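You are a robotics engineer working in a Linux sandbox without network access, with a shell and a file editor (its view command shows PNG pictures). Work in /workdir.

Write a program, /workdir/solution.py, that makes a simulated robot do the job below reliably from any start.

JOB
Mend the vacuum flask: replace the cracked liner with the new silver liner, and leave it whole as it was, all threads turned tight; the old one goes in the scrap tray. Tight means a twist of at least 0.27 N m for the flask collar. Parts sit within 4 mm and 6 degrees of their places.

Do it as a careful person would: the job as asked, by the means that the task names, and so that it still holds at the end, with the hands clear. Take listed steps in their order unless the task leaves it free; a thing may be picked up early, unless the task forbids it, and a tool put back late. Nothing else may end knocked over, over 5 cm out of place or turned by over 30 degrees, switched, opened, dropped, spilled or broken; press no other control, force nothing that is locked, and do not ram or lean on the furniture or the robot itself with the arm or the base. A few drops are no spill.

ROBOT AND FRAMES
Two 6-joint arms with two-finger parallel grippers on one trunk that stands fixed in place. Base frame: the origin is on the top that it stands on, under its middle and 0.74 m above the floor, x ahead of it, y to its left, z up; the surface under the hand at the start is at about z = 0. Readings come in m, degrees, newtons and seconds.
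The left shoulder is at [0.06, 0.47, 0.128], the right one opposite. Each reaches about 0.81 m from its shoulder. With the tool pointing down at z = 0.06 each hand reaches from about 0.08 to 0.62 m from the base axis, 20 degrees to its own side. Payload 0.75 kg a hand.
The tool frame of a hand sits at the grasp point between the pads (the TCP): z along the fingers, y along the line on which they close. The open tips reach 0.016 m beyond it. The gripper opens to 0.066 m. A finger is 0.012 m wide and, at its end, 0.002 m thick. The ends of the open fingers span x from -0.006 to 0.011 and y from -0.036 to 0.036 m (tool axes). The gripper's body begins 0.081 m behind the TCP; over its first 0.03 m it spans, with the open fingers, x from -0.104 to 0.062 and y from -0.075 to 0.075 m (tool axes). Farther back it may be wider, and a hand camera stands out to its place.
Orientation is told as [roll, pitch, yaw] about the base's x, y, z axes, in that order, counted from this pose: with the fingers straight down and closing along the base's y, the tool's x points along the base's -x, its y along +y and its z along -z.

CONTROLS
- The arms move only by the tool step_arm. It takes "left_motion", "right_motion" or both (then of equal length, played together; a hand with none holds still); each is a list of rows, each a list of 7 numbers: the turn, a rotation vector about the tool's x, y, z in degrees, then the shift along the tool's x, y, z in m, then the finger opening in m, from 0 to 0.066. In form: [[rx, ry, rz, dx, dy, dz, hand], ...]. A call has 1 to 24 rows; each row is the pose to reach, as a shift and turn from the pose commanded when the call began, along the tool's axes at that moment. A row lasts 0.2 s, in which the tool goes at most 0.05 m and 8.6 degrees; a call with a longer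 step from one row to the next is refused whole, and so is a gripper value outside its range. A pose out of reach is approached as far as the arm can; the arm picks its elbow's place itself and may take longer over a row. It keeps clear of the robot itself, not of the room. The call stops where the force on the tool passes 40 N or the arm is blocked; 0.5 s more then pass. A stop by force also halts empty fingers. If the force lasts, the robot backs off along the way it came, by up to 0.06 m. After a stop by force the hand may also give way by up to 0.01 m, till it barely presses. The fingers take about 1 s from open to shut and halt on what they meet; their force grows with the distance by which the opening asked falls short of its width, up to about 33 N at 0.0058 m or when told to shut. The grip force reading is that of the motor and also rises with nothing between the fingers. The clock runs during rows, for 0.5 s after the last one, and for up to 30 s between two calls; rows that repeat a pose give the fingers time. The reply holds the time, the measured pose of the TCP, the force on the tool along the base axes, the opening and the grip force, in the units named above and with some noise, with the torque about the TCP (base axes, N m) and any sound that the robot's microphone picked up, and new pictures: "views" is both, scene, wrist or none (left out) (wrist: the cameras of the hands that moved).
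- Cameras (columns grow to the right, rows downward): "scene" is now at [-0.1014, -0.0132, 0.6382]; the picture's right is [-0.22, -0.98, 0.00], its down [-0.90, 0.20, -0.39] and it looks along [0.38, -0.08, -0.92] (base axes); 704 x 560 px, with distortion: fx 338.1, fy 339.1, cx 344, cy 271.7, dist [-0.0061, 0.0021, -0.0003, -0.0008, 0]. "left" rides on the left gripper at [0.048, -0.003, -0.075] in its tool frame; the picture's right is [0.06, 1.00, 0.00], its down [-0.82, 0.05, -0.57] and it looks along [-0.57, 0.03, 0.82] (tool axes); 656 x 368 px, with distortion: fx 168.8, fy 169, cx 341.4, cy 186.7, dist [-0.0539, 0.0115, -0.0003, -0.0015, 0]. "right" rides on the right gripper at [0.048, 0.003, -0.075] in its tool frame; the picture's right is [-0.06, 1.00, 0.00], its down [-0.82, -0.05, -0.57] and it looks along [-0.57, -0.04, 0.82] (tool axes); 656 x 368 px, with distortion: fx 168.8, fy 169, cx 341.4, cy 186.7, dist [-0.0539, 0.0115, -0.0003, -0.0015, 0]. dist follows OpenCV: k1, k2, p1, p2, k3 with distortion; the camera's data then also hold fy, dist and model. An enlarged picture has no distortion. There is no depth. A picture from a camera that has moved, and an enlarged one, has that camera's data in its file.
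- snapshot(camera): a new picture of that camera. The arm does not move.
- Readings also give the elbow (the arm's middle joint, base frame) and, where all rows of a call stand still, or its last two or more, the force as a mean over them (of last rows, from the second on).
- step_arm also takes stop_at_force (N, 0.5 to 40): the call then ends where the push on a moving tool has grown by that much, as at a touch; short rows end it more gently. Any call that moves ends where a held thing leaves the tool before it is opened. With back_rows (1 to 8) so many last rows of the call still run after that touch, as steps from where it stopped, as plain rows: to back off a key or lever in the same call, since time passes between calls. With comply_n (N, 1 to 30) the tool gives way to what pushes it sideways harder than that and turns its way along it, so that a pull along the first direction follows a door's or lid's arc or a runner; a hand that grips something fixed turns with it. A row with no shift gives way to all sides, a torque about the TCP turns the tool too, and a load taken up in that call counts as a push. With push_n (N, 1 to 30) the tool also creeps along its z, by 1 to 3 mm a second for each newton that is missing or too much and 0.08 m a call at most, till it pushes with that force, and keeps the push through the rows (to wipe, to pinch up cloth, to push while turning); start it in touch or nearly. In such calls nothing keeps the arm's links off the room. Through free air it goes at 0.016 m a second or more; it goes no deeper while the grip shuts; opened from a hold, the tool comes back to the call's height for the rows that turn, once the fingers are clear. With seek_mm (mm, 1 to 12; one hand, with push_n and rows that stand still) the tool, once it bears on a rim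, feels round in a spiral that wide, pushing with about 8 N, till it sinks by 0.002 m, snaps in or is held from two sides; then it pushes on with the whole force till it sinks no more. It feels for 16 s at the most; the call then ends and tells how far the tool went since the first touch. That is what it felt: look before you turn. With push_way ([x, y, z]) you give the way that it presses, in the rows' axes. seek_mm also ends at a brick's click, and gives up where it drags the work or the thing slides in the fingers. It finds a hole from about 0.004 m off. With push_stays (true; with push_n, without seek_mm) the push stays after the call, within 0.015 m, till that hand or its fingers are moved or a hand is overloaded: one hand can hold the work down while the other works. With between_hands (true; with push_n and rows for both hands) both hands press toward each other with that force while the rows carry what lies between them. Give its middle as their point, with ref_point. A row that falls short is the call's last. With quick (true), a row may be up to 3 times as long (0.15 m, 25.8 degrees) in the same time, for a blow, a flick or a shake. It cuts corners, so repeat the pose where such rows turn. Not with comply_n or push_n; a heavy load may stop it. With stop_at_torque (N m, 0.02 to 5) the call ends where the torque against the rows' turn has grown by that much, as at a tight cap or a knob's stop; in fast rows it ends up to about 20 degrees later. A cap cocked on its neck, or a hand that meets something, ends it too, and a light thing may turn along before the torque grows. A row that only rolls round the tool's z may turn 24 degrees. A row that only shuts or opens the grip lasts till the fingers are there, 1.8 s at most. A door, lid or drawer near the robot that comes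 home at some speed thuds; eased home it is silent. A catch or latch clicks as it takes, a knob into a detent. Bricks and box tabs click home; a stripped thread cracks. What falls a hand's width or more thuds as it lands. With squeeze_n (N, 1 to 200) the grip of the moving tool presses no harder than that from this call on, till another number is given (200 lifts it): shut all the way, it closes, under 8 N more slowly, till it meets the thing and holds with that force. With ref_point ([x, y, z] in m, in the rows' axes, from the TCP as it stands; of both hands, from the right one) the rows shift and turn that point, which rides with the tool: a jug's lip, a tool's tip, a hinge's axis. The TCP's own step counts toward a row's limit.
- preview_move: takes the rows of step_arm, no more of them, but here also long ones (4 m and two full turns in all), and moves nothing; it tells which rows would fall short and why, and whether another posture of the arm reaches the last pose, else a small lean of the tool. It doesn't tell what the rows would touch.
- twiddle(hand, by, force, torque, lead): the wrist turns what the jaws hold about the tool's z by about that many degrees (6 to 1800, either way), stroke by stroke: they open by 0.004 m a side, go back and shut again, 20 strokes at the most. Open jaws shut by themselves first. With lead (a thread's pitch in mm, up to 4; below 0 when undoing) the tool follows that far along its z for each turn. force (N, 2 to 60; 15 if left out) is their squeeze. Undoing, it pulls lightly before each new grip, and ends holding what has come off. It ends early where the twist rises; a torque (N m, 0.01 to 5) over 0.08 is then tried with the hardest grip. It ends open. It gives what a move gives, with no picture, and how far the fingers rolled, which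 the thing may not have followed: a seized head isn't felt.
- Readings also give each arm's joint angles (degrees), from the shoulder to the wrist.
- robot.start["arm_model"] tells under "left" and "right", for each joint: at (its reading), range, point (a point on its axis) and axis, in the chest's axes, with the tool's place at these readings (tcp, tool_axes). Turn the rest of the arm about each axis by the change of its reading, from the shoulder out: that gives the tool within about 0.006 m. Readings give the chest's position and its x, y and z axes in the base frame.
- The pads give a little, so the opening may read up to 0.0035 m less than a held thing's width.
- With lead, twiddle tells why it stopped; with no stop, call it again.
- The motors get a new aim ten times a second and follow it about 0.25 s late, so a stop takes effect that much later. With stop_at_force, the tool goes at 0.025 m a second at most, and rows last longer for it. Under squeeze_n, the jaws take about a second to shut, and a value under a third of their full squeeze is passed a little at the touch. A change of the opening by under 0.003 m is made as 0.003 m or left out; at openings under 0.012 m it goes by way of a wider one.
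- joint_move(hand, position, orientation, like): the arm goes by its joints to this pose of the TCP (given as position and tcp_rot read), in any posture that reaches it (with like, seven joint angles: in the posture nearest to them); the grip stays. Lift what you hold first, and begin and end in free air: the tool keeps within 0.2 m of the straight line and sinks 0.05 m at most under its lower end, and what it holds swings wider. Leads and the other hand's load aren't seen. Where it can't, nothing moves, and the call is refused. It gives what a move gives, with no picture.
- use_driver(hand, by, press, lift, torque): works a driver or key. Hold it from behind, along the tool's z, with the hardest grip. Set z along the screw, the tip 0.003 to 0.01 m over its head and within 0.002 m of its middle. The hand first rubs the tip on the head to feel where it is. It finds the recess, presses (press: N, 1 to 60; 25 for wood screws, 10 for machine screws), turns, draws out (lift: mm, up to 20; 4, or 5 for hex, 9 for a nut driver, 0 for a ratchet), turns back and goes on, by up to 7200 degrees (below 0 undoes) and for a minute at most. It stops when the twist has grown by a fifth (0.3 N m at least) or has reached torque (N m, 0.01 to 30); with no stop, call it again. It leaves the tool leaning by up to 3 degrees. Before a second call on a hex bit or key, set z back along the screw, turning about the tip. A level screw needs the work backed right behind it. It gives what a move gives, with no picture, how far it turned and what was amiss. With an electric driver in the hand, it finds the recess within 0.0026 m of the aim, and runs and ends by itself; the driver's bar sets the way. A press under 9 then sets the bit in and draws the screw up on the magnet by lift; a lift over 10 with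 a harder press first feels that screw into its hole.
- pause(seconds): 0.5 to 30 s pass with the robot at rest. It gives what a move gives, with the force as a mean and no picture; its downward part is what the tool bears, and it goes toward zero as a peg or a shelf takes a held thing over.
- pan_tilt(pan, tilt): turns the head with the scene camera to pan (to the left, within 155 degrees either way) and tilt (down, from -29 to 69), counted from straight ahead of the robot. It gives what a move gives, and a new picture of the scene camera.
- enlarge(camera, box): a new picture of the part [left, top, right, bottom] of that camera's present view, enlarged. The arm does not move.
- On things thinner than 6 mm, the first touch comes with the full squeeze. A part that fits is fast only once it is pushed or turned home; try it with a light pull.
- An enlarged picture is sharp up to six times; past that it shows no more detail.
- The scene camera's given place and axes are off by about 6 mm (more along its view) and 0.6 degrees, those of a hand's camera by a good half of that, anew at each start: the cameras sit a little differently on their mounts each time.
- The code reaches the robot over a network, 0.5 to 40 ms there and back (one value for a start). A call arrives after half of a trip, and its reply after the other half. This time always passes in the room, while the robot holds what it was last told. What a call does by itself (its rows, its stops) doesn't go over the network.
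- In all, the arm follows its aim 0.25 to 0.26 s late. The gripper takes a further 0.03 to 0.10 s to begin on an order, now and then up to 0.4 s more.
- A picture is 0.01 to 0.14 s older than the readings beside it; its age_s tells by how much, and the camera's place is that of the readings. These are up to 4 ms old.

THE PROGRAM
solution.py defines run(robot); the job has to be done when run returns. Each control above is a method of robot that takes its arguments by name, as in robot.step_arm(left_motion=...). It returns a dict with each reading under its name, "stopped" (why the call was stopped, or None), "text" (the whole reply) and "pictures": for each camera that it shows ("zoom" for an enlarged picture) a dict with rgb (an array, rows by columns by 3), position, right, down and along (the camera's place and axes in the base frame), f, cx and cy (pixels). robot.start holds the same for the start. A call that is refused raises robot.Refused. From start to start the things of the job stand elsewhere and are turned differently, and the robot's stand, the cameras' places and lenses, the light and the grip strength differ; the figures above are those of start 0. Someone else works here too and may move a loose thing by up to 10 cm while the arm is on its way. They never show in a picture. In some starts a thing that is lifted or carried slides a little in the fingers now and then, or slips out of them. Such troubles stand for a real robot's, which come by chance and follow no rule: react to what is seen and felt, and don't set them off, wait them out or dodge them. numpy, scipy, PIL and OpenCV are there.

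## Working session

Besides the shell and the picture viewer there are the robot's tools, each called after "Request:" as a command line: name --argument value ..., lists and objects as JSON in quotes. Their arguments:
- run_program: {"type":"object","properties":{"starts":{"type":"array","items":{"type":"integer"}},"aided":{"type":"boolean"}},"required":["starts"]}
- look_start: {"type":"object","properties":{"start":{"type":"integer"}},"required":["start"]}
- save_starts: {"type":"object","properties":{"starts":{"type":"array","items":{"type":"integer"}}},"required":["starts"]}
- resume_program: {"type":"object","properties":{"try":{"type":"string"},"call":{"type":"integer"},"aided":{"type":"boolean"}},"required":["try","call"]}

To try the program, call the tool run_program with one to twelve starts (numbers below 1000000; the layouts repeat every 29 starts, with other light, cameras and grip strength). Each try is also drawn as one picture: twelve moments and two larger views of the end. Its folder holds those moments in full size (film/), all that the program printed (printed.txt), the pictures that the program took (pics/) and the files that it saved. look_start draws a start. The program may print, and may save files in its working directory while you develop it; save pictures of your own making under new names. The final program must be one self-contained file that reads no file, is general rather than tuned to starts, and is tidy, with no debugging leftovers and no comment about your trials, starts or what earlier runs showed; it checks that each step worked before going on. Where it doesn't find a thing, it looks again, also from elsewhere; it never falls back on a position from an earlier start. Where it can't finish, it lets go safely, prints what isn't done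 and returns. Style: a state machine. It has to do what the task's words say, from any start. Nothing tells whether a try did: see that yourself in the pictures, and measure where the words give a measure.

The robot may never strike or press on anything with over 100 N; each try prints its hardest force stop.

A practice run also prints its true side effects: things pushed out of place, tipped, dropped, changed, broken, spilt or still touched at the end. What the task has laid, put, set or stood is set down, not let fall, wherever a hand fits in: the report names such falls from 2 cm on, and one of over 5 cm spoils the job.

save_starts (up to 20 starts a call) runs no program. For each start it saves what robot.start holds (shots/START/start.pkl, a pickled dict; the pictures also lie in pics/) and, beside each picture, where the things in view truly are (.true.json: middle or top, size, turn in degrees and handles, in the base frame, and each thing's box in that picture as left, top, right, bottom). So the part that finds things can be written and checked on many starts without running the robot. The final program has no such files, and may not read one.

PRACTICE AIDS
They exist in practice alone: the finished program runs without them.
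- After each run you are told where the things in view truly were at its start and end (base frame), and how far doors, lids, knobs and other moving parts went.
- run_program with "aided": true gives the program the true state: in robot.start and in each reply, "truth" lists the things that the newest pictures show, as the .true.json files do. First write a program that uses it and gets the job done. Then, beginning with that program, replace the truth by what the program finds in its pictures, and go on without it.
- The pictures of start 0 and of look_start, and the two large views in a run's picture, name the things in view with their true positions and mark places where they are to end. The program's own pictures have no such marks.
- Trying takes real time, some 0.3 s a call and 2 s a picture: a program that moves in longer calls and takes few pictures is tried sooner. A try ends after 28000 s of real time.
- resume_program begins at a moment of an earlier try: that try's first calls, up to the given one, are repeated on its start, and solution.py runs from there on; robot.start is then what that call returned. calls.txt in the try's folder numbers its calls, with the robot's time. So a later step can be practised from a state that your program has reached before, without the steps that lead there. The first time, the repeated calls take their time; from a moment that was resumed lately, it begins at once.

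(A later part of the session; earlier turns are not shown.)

```bash
cd /workdir; ls; wc -l src/*
```

```text
__pycache__
dev
old
pics
runs
shots
solution.py
src
start0
    19 src/00_head.py
    91 src/10_geometry.py
   376 src/20_vision.py
    41 src/25_fingers.py
    56 src/30_parts.py
    93 src/40_linkage.py
    85 src/45_room.py
   219 src/50_survey.py
   383 src/60_arm.py
   181 src/65_hand.py
   107 src/70_plan.py
   609 src/80_job.py
  2260 total
```

```bash
cd /workdir; cat src/80_job.py
```

```text
# --------------------------------------------------------------------------------------
# The job
# --------------------------------------------------------------------------------------

class State(Enum):
    START = "take the arms over"
    SURVEY = "find everything on the bench"
    CALIBRATE = "learn the arms' errors"
    PLAN = "choose where to work"
    MAKE_HANDY = "stand a loose part where it is handy"
    BRING_FLASK = "bring the flask to the work place"
    STEADY = "take the flask's handle"
    TAKE_OFF = "take the topmost part off"
    SCRAP = "put the cracked liner in the scrap tray"
    PUT_ON = "put the next part in"
    FASTEN = "make the topmost part fast"
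    RETURN_FLASK = "put the flask back"
    CHECK = "check the result"
    RECOVER = "free the hands"
    GIVE_UP = "stop safely"
    DONE = "done"


class Job:
    """The state machine.  Each state's method does one checked step and gives the next state."""
    MOST_TROUBLES = 12
    HANDLE_GAPS = (0.007, 0.017)
    SPIN_END = 160.0
    # Wrist torque readings; the joint's own friction makes up about 0.1 N m of them.
    SEATED_TORQUE, TIGHT_ENOUGH, TIGHT_AIM = 0.27, 0.46, 0.6

    def __init__(self, robot):
        self.rig, self.room = Rig(robot), Room()
        self.hands = left, right = [Hand(self.rig, side, self.room) for side in ("left", "right")]
        left.other, right.other = right, left
        self.worker = self.steadier = self.station = self.home = self.scene = self.collar_level = None
        self.calibrated, self.doubted = [], {FLASK}
        self.steadying, self.fastened, self.returned = False, True, False
        self.turned = 0.0
        self.spare_moves, self.troubles = 8, 0

    def run(self, state):
        while state is not State.DONE:
            try:
                state = getattr(self, state.name.lower())()
            except Trouble as trouble:
                print(f"Could not {state.value}: {trouble}.")
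                self.troubles += 1
                state = State.RECOVER if self.troubles < self.MOST_TROUBLES else State.GIVE_UP

    def next_step(self):
        """The state that follows from what is known to be where."""
        room = self.room
        if len(self.calibrated) < 2:
            return State.CALIBRATE
        if self.station is None:
            return State.PLAN
        if room.inside == [OLD_LINER] or (OLD_LINER in room.loose and not room.in_tray(OLD_LINER)):
            return State.SCRAP
        if self.unhandy_part():
            return State.MAKE_HANDY
        if OLD_LINER in room.inside:
            if CUP in room.inside and not self.steadying and self.spare_moves and self.is_off_station():
                return State.BRING_FLASK
            return State.TAKE_OFF if self.steadying else State.STEADY
        if CUP in room.inside:
            return State.FASTEN if not self.fastened else State.CHECK if self.returned else State.RETURN_FLASK
        if not self.steadying:
            return State.STEADY
        return State.PUT_ON if self.fastened else State.FASTEN

    def is_off_station(self):
        return (norm((self.room.flask.foot - self.station.foot)[:2]) > 0.025
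                or abs(wrap(self.room.handle - self.station.handle)) > 15)

    def is_unhandy(self, part):
        """Whether a loose part lies on its side, stands in the way or is hard for the worker to get at."""
        room, station, pose = self.room, self.station, self.room.loose[part]
        if pose.tilt > 10 or not self.spare_moves:
            return pose.tilt > 10
        if part is NEW_LINER and not self.steadying:
            if in_the_way(pose.foot, room.flask.foot, station.foot, station.handle) > 0.3:
                return True
        return self.worker.grasp_costs(part, pose, YAWS, 0.0, 0.06, [part, "other arm"]).min() > 1.2

    def unhandy_part(self):
        return next((part for part in self.room.loose if part is not OLD_LINER and self.is_unhandy(part)), None)

    # ---- states

    def start(self):
        for hand in self.hands:
            hand.take_over()
        return State.SURVEY

    def survey(self):
        room = self.room
        for hand in self.free_hands():
            hand.rest()
        for part in room.astray():
            if part in room.next_in_line():
                self.look_into_flask(part, part.depth)
                if self.see_in_flask(part):
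                    room.inside.append(part)
                    self.fastened = OLD_LINER in room.inside or part not in (SEAL, COLLAR, CUP)
                self.worker.rest()
        self.search([*room.astray(), *self.doubted])
        if self.worker is None:
            self.steadier, self.worker = self.hands if room.tray.middle[1] > 0 else self.hands[::-1]
        return self.next_step()

    def calibrate(self):
        room = self.room
        hand = self.steadier if self.calibrated else self.worker
        if not hand.find_own_camera():
            hand.withdraw(0.04)
            raise Trouble(f"the {hand.side} fingertips do not show clearly")
        place, sightings = room.flask.foot, []
        for position, axes in plan_views(hand, room.flask, 4):
            hand.approach(position, axes, within=0.01)
            _, fit = self.fit_in_flask(hand, (CASING, COLLAR, CUP), 0.03, 5.0, 0.012, margin=0.055)
            sightings.append((hand.posture, hand.in_tool(fit.pose)))
            if hand.calibrate(sightings, place) > 3.0:
                hand.link.offsets = np.zeros(6)
                raise Trouble("the looks at the flask do not agree")
            room.flask = realigned(hand.from_tool(sightings[-1][1]), FLASK.touch, UP)
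        self.calibrated.append(hand)
        hand.rest()
        return self.next_step()

    def plan(self):
        self.station, self.home = plan_station(self.room, self.worker, self.steadier), self.room.flask.foot
        return State.SURVEY

    def make_handy(self):
        part = self.unhandy_part()
        self.spare_moves = max(self.spare_moves - 1, 0)
        self.let_handle_go()
        hand, yaw, lean, spot = plan_carry(self.hands, part, self.room.loose[part], *self.free_spots(self.worker, part),
                                           None, [part, "other arm"])
        self.fetch(hand, part, yaw, lean)
        self.room.loose[part] = hand.set_down(spot)
        return State.SURVEY

    def bring_flask(self):
        self.spare_moves -= 1
        self.carry_flask(self.station.foot, self.station.handle - self.room.handle)
        return State.SURVEY

    def steady(self):
        room, hand = self.room, self.steadier
        costs = handle_costs(hand, room.flask.foot, np.array(room.handle), ["flask"])
        if not np.isfinite(costs.min()):
            raise Trouble("the handle is out of reach")
        lean = HANDLE_LEANS[np.argmin(costs)]
        position, axes = hand_on_handle(room.flask.foot, room.handle, lean)
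        hand.approach(position, axes, -0.06 * axes[:, 2])
        for reach in (0.02, 0.008):
            handle, clearness = find_handle(self.see_flask(hand, reach), room.flask, [(CASING.shape, room.flask)])
            if clearness < 0.15:
                raise Trouble("the handle does not show")
            room.handle, expected = handle, room.handle
            if abs(wrap(handle - expected)) > 25:
                raise Trouble("the handle points another way")
            position, axes = hand_on_handle(room.flask.foot, handle, lean)
            hand.slide(position - 0.045 * axes[:, 2], axes, within=0.001)
        hand.slide(position, axes, within=0.001, pace=0.25)
        hand.relax()
        hand.grip(0.0)
        if not self.holds_handle():
            raise Trouble("the fingers did not close on the handle")
        self.steadying = True
        return self.next_step()

    def take_off(self):
        hand, part = self.worker, self.room.inside[-1]
        self.settle_flask()
        self.draw_out(hand, SEAL_ACROSS if part is SEAL else part, LEANS[:1])
        self.park(hand)
        return State.SURVEY

    def scrap(self):
        room, hand = self.room, self.steadier
        self.let_handle_go()
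        spot = scrap_spot(room, self.station.scrap).foot
        if OLD_LINER in room.inside:
            self.draw_out(hand, OLD_LINER, LEANS[:5])
        else:
            hand, yaw, lean, _ = plan_carry(self.hands, OLD_LINER, room.loose[OLD_LINER], spot[None], np.zeros(1), None,
                                            [OLD_LINER, "tray", "other arm"])
            self.fetch(hand, OLD_LINER, yaw, lean)
        room.loose[OLD_LINER] = hand.set_down(spot, depth=TRAY_RIM, without=["tray"])
        return State.SURVEY

    def put_on(self):
        room, hand = self.room, self.worker
        part = room.next_in_line()[0]
        yaw = self.look_into_flask(part)
        self.settle_flask()
        self.see_flask(hand, 0.02)
        # The collar comes down on the top of its thread; the seal is let go once it is round the neck.
        rest = {COLLAR: THREAD_LENGTH, SEAL: SEAL.depth - SEAL_LAP}.get(part, 0.0)
        target, depth = (self.see_liner(hand) if part is SEAL else room.flask).raised(part.seat + rest), part.depth - rest
        self.fetch(hand, part, *hand.best_grasp(part, room.loose[part], LEANS[:1], 0.05, [part]))
        for _ in range(3):
            hand.bring_over(target, depth, [yaw - bearing(-hand.axes[:, 0])], ["flask"])
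            short = hand.lower(target, depth)
            if part is SEAL:
                short = 2 * norm(hand.check_hold().foot - target.foot)
            if short < max(0.006, depth / 8):
                break
            self.lift_clear(hand)
        else:
            raise Trouble(f"the {part.name} does not go in")
        room.inside.append(part)
        self.fastened = part not in (SEAL, COLLAR, CUP)
        hand.leave()
        return State.SURVEY if self.fastened else State.FASTEN

    def fasten(self):
        self.settle_flask()
        {SEAL: self.seat_seal, COLLAR: self.screw_collar_on, CUP: self.press_cup}[self.room.inside[-1]]()
        self.fastened = True
        return State.SURVEY

    def return_flask(self):
        self.let_handle_go()
        self.returned = True
        if self.scene.is_bare(self.home[None], 0.04)[0] or norm(self.home - self.room.flask.foot) < 0.2:
            self.carry_flask(at_height(self.home, 0), -self.turned)
        return State.SURVEY

    def check(self):
        self.search([FLASK, OLD_LINER])
        if not self.room.in_tray(OLD_LINER):
            raise Trouble("the cracked liner is not in the tray")
        print("The flask is mended, and the cracked liner is in the scrap tray.")
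        return State.DONE

    def recover(self):
        self.steadying = self.steadying and self.holds_handle()
        for hand in self.free_hands():
            self.empty(hand)
        return State.SURVEY

    def give_up(self):
        room, self.steadying = self.room, False
        for action in (self.empty, Hand.rest):
            for hand in self.hands:
                with suppress(Trouble):
                    action(hand)
        undone = [f"the {part.name} is not in the flask" for part in (NEW_LINER, *TOP_PARTS) if part not in room.inside]
        if not (OLD_LINER in room.loose and room.in_tray(OLD_LINER)):
            undone.append("the cracked liner is not in the scrap tray")
        if not self.fastened:
            undone.append(f"the {room.inside[-1].name} is not fast")
        print(f"Not done: {'; '.join(undone) or 'the result could not be checked'}.")
        return State.DONE

    # ---- finding things on the bench

    def look_round(self, pan, tilt):
        view = self.rig.look(pan, tilt)
        view.hide(solid_corners(MAST))
        return Survey(view, partial(self.rig.zoom, "scene", view), self.room, self.hands)

    def outlooks(self):
        """Surveys from ever new places: those of the head, then those of the hands."""
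        self.scene = self.look_round(0, 69)
        yield self.scene
        self.let_handle_go()
        for pan in (35, -35):
            yield self.look_round(pan, 62)
        for hand in self.hands if self.room.bench else ():
            for position, axes in plan_overviews(hand):
                hand.approach(position, axes, within=0.015)
                yield Survey(hand.look(None), hand.look, self.room, self.hands)
            hand.rest()

    def search(self, wanted):
        """See whether the tall things still stand where they did, and look on till those wanted are found."""
        room, wanted = self.room, set(wanted)
        watched = {NEW_LINER, OLD_LINER}.intersection(room.loose) | (set() if self.steadying else {FLASK})
        for scene in self.outlooks():
            if room.bench is None:
                room.bench = scene.find_bench()
                if room.bench is None:
                    continue
                room.walls = scene.find_walls(room.bench)
            room.leaflet = room.leaflet or scene.find_leaflet()
            room.tray = scene.find_tray() or room.tray
            room.holder = scene.find_holder() or room.holder
            for part in (FLASK, *PARTS.values()):
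                if part in wanted | watched and (self.find_flask(scene) if part is FLASK else self.find_part(scene, part)):
                    wanted.discard(part)
                    self.doubted.discard(part)
            if room.tray and not wanted:
                break
            watched = set()
        else:
            raise Trouble(f"the {wanted.pop().name if wanted else 'tray'} is nowhere to be seen")
        for hand in self.free_hands():
            hand.rest()

    def find_flask(self, scene):
        room = self.room
        shape = stacked(CASING, *(part for part in room.inside if part in TOP_PARTS))
        for guess in scene.guesses(shape, room.flask, attitudes_of(FLASK)[:1], ["flask"]):
            view, fit, pose = scene.closer_look(shape, guess)
            if fit.support > SEEN:
                handle, clearness = find_handle(view, fit.pose, [(shape, fit.pose)])
                if room.flask is None or norm(pose.foot - room.flask.foot) > 0.02:
                    room.flask, room.handle = pose, bearing(pose.foot - view.origin)
                if clearness > 0.15:
                    room.handle = handle
                return True
        return False

    def find_part(self, scene, part):
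        room = self.room
        known = room.loose.get(part)
        kinds = attitudes_of(part)[:None if known is None or part in self.doubted else 1]
        for guess in scene.guesses(part.shape, known, kinds, [part, "tray"]):
            _, fit, pose = scene.closer_look(part.shape, guess)
            if fit.support > (0.55 if guess is known else 0.7 if guess.tilt < 10 else 0.6):
                if guess is not known or part in self.doubted or norm(pose.foot - known.foot) > 0.02:
                    room.loose[part] = pose
                return True
        return False

    # ---- seeing things with a hand's camera

    def look_into_flask(self, part, extra=0.0):
        """Bring the worker over the flask as if to put a part in; gives its yaw there."""
        room, hand = self.room, self.worker
        pose = Pose(room.flask.at(part.seat), UP)
        yaw, _ = hand.best_grasp(part, pose, LEANS[:1], part.depth + 0.02, ["flask"])
        position, axes = hand_on(part, pose, yaw, 0.0)
        position[2] = max(room.flask_top(), part.seat + part.shape.top) + 0.035 + extra
        # From straight above the bare casing shows little but its rim.
        aside = np.array([0.0] if COLLAR in room.inside else [0.04, 0.02, 0.0])
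        costs = hand.costs(position + np.outer(aside, axes[:, 0]), axes, [], ["flask"]) - 15 * aside
        hand.approach(position, axes, axes[:, 0] * aside[np.argmin(costs)])
        return yaw

    def fit_in_flask(self, hand, parts, reach, lean, rise, margin=0.0):
        """Fit some of the flask's parts together; the pose is told as that of the flask's foot."""
        room, shape = self.room, stacked(*parts)
        others = [part for part in (CASING, *room.inside) if part not in parts]
        view = hand.look(envelope(shape, room.flask, max(reach + 0.006, margin)))
        fit = fit_shape(view, shape, room.flask, reach, lean, rise,
                        blockers=[(stacked(*others), room.flask)] if others and COLLAR not in parts else ())
        if fit.support < (GLIMPSED if self.steadying and parts == (CASING,) else SEEN):
            self.doubted.add(FLASK)
            raise Trouble(f"the {parts[-1].name} is not where it should be")
        return view, fit

    def see_flask(self, hand, reach):
        inside = self.room.inside
        parts = (CASING, COLLAR, inside[-1]) if CORK in inside else (CASING, COLLAR) if COLLAR in inside else (CASING,)
        view, fit = self.fit_in_flask(hand, parts, reach, 1.0, 0.003)
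        self.room.flask = realigned(fit.pose, stacked(*parts).top, UP)
        return view

    def see_liner(self, hand):
        _, fit = self.fit_in_flask(hand, tuple(self.room.inside), 0.006, 1.0, 0.003)
        return realigned(fit.pose, SEAL.seat + 0.02, UP)

    def see_in_flask(self, part):
        """The pose in which a part shows on or over its seat, if it does."""
        room, seat = self.room, self.room.flask.raised(part.seat)
        blockers = [(stacked(CASING, *(other for other in room.inside if other is not part)), room.flask)]
        view = self.worker.look(envelope(part.shape, seat.raised(0.015), 0.04))
        fits = [fit_shape(view, part.shape, seat.raised(height), 0.005, lean, 0.008, blockers)
                for height, lean in ((0.0, 2.0), (0.017, 12.0), (0.034, 8.0))]
        fit = max(fits, key=lambda fit: fit.score)
        return fit.pose if fit.support > SEEN else None

    def locate(self, part, hand, reach):
        """Look where a part is, loose or topmost in the flask."""
        room = self.room
        if part in room.loose:
            guess = room.loose[part]
            fit = fit_shape(hand.look(envelope(part.shape, guess, reach + 0.006)), part.shape, guess, reach,
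                            1.5 if guess.tilt < 10 else 5.0, 0.003 + reach / 3)
            if fit.support < SEEN:
                self.doubted.add(part)
                raise Trouble(f"the {part.name} is not where it should be")
            room.loose[part] = realigned(fit.pose, part.touch, UP) if guess.tilt < 10 else fit.pose
            return room.loose[part]
        if part is COLLAR:
            _, fit = self.fit_in_flask(hand, (COLLAR,), min(reach, 0.012), 2.0, 0.007)
            return realigned(fit.pose.raised(part.seat), part.touch, UP)
        if part in (FLASK, CUP, CORK) or reach > 0.01:
            self.see_flask(hand, reach)
        return (room.flask if part in (FLASK, CUP, CORK) else self.see_liner(hand)).raised(part.seat)

    # ---- moving things

    def free_hands(self):
        return [hand for hand in self.hands if not (self.steadying and hand is self.steadier)]

    def holds_handle(self):
        return self.HANDLE_GAPS[0] < self.steadier.gap < self.HANDLE_GAPS[1]

    def settle_flask(self):
        """Take the handle anew, so that a flask which was pulled askew stands flat again."""
        if self.steadying:
            self.steadier.grip(0.03)
            self.steadier.grip(0.0)
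            if not self.holds_handle():
                raise Trouble("the handle has left the fingers")

    def let_handle_go(self):
        if self.steadying:
            self.steadying = False
            self.steadier.let_go()
            self.steadier.withdraw(0.06)
            self.steadier.rest()

    def free_spots(self, hand, part):
        """Spots where a hand can stand a part out of the way, and how unfit each is."""
        room, station = self.room, self.station
        spots, unfit = bench_spots(room, part.shape.radius, [part])
        reach = np.linalg.norm((spots - hand.link.shoulder)[:, :2], axis=1)
        unfit += (in_the_way(spots, room.flask.foot, station.foot, station.handle) + np.linalg.norm(spots - station.foot, axis=1)
                  + 10 * np.abs(reach - np.clip(reach, 0.27, 0.42)) + ~self.scene.is_bare(spots, part.shape.radius + 0.01))
        spots, unfit = spots[np.argsort(unfit)[:40]], np.sort(unfit)[:40]
        load, hand.load = hand.load, None
        unfit += np.sort(hand.grasp_costs(part, Pose(spots[:, None], UP), YAWS[::2], 0.0, 0.06, [part]))[:, 3]
        hand.load = load
        if not np.isfinite(unfit.min()):
            raise Trouble(f"there is no room for the {part.name}")
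        return spots, unfit

    def park(self, hand):
        """Stand the held part on a free spot."""
        part = PARTS[hand.part.name]
        spots, unfit = self.free_spots(hand, part)
        self.room.loose[part] = hand.set_down(spots[np.argmin(unfit)])

    def fetch(self, hand, part, yaw, lean):
        """Pick a loose part up from the bench."""
        room = self.room
        pose = hand.reach_for(part, room.loose[part], yaw, lean, partial(self.locate, part))
        if part is SEAL:
            # For so shallow a grip the bench is a surer gauge than the picture.
            hand.feel(hand.position - UP * (SEAL_LAP + 0.01))
            hand.slide(hand.position + UP * SEAL_LAP, within=0.0007, pace=0.25)
        hand.close_on(part, pose)
        del room.loose[part]
        hand.slide(hand.position + UP * 0.015, within=0.003, pace=0.25)
        hand.check_hold()

    def draw_out(self, hand, part, leans):
        """Take the topmost part off the flask."""
        room = self.room
        pose = room.flask.raised(part.seat)
        yaw, lean = hand.best_grasp(part, Pose(pose.foot, UP), leans, part.depth + 0.025, ["flask"])
        pose = hand.reach_for(part, pose, yaw, lean, partial(self.locate, part))
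        if part is COLLAR:
            self.unscrew_collar()
        else:
            hand.close_on(part, pose)
        room.inside.pop()
        self.lift_clear(hand)
        hand.check_hold()

    def lift_clear(self, hand):
        """Draw the held part straight up out of the flask, if it is in it."""
        part, start = hand.part, hand.position
        way = self.room.flask.at(part.seat + part.depth + 0.012) - hand.from_tool(hand.hold).foot
        if norm(way[:2]) > 0.03 or way[2] <= 0:
            return
        if part is SEAL_ACROSS:
            self.strip_seal(hand, start + UP * way[2])
        elif hand.feel(start + UP * way[2], step=0.008, give=0.03) > 0.01:
            raise Trouble(f"the {part.name} is stuck")

    def carry_flask(self, foot, angle):
        """Carry the whole flask by its cup to another place, turning it by an angle."""
        room, handle = self.room, self.room.handle
        hand, yaw, lean, _ = plan_carry(self.hands, FLASK, Pose(room.flask.foot, UP), foot[None], np.zeros(1), angle,
                                        ["flask", "other arm"])
        pose = hand.reach_for(FLASK, room.flask, yaw, lean, partial(self.locate, FLASK))
        hand.close_on(FLASK, pose)
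        grip = [pose.foot + heading(handle) * reach + UP * height for reach, height in HANDLE_BALLS]
        hand.load = np.concatenate([hand.load, np.c_[(grip - hand.position) @ hand.axes, [0.016] * len(grip)]])
        room.flask = None
        hand.slide(hand.position + UP * 0.02, within=0.003, pace=0.25)
        hand.check_hold()
        room.flask, room.handle = hand.set_down(foot, [angle]), wrap(handle + angle)
        self.turned += angle

    def empty(self, hand):
        """Set down what a hand still holds, open it and draw it back."""
        room, part = self.room, hand.part
        hand.relax()
        if hand.holding and part is not FLASK and part not in room.inside:
            with suppress(Trouble):
                self.lift_clear(hand)
                hand.slide(hand.position + UP * 0.01, within=0.004)
                self.park(hand)
        if hand.part:
            pose = hand.from_tool(hand.hold)
            if part is FLASK:
                room.flask, self.fastened = Pose(at_height(pose.foot, 0), UP), OLD_LINER in room.inside
                self.doubted.add(FLASK)
            if hand.holding and part not in room.inside:
                with suppress(Trouble):
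                    hand.feel(hand.position - UP * (pose.foot[2] - part.shape.underhang(pose.axis) + 0.005), step=0.008)
        hand.let_go()
        with suppress(Trouble):
            hand.withdraw(0.045)
        hand.grip(OPEN)

    # ---- the seal, the collar and the cup

    @staticmethod
    def strip_seal(hand, clear):
        """Draw the seal up off the neck, and then hold it firmly."""
        seated = hand.position
        for _ in range(4):
            # The gripper may take the seal's flattening for a loss and stop.
            with suppress(Trouble):
                hand.feel(clear, give=0.03)
                break
        hand.grip(0.0, 15)
        if hand.grip(0.0, 15) > OLD_LINER.width - 0.002:
            hand.feel(seated)
            hand.leave()
            raise Trouble("the fingers have hold of the liner's neck")
        # It sinks a little in the fingers as it flattens.
        hand.hold = hand.hold.raised(-0.005)

    def seat_seal(self):
        room, hand = self.room, self.worker
        for _ in range(3):
            pose, seat = self.see_in_flask(SEAL), room.flask.raised(SEAL.seat)
            if pose is None:
                room.inside.pop()
                self.fastened = True
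                raise Trouble("the seal is not on the liner's neck")
            height = np.dot(pose.foot - seat.foot, seat.axis)
            if height < 0.005 and angle_between(pose.axis, seat.axis) < 8:
                return
            slope = bearing(pose.axis - seat.axis)
            yaw = min((slope + 90, slope - 90), key=lambda yaw: abs(wrap(yaw - bearing(hand.position - hand.link.shoulder))))
            hand.press(self.see_liner(hand).at(SEAL.seat + SEAL.shape.top + height + 0.008), tool_axes(yaw), 0.042, 20)
            self.look_into_flask(SEAL)
        raise Trouble("the seal does not go down the neck")

    def grip_collar(self, spin):
        """Roll the open fingers round the collar to this wrist reading and grip it; tells how far it is undone."""
        hand = self.worker
        if hand.part:
            hand.let_go()
        hand.twist(spin - hand.posture[5])
        self.settle_flask()
        pose = self.locate(COLLAR, hand, 0.008)
        position, axes = hand_on(COLLAR, pose, bearing(-hand.axes[:, 0]), 0.0)
        hand.slide(position, axes, within=0.0008)
        hand.close_on(COLLAR, pose)
        self.room.flask = Pose(at_height(pose.foot, self.room.flask.foot[2]), UP)
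        self.collar_level = self.collar_level or pose.foot[2]
        return pose.foot[2] - self.collar_level

    def firm_spin(self, near):
        """The wrist reading near this one at which the steadier's counter-force bears square on the pads."""
        hand = self.worker
        return near + wrap(2 * (hand.posture[5] + bearing(hand.axes[:, 0]) - self.room.handle - near)) / 2

    def unscrew_collar(self):
        for spin in [self.firm_spin(self.SPIN_END - 90)] + [self.SPIN_END] * 5:
            needed = 360 * max(THREAD_LENGTH + 0.0015 - self.grip_collar(spin), 0.001) / THREAD_PITCH
            stroke = min(needed, spin + self.SPIN_END)
            self.worker.twist(-stroke, -THREAD_PITCH * stroke / 360)
            if stroke == needed:
                return
        raise Trouble("the collar does not come undone")

    def screw_collar_on(self):
        hand, stroke = self.worker, 2 * self.SPIN_END
        advance = THREAD_PITCH * stroke / 360
        hand.reach_for(COLLAR, self.room.flask.raised(COLLAR.seat + THREAD_LENGTH), bearing(-hand.axes[:, 0]), 0.0,
                       partial(self.locate, COLLAR))
        for _ in range(7):
            self.grip_collar(-self.SPIN_END)
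            if hand.twist_against(self.SEATED_TORQUE, stroke, 14, advance + 0.002) < self.SEATED_TORQUE:
                continue
            if self.grip_collar(self.firm_spin(0.0)) > THREAD_LENGTH / 2:
                # It binds high on the thread, so it has started askew.
                self.grip_collar(self.SPIN_END)
                hand.twist(-stroke, -advance)
            elif hand.twist_against(self.TIGHT_AIM, 32, 2) >= self.TIGHT_ENOUGH:
                hand.leave()
                return
        raise Trouble("the collar does not come tight")

    def press_cup(self):
        self.look_into_flask(CUP)
        self.see_flask(self.worker, 0.015)
        self.worker.press(self.room.flask.at(FLASK.shape.top), self.worker.axes, 0.02, 35)


def run(robot):
    Job(robot).run(State.START)
```

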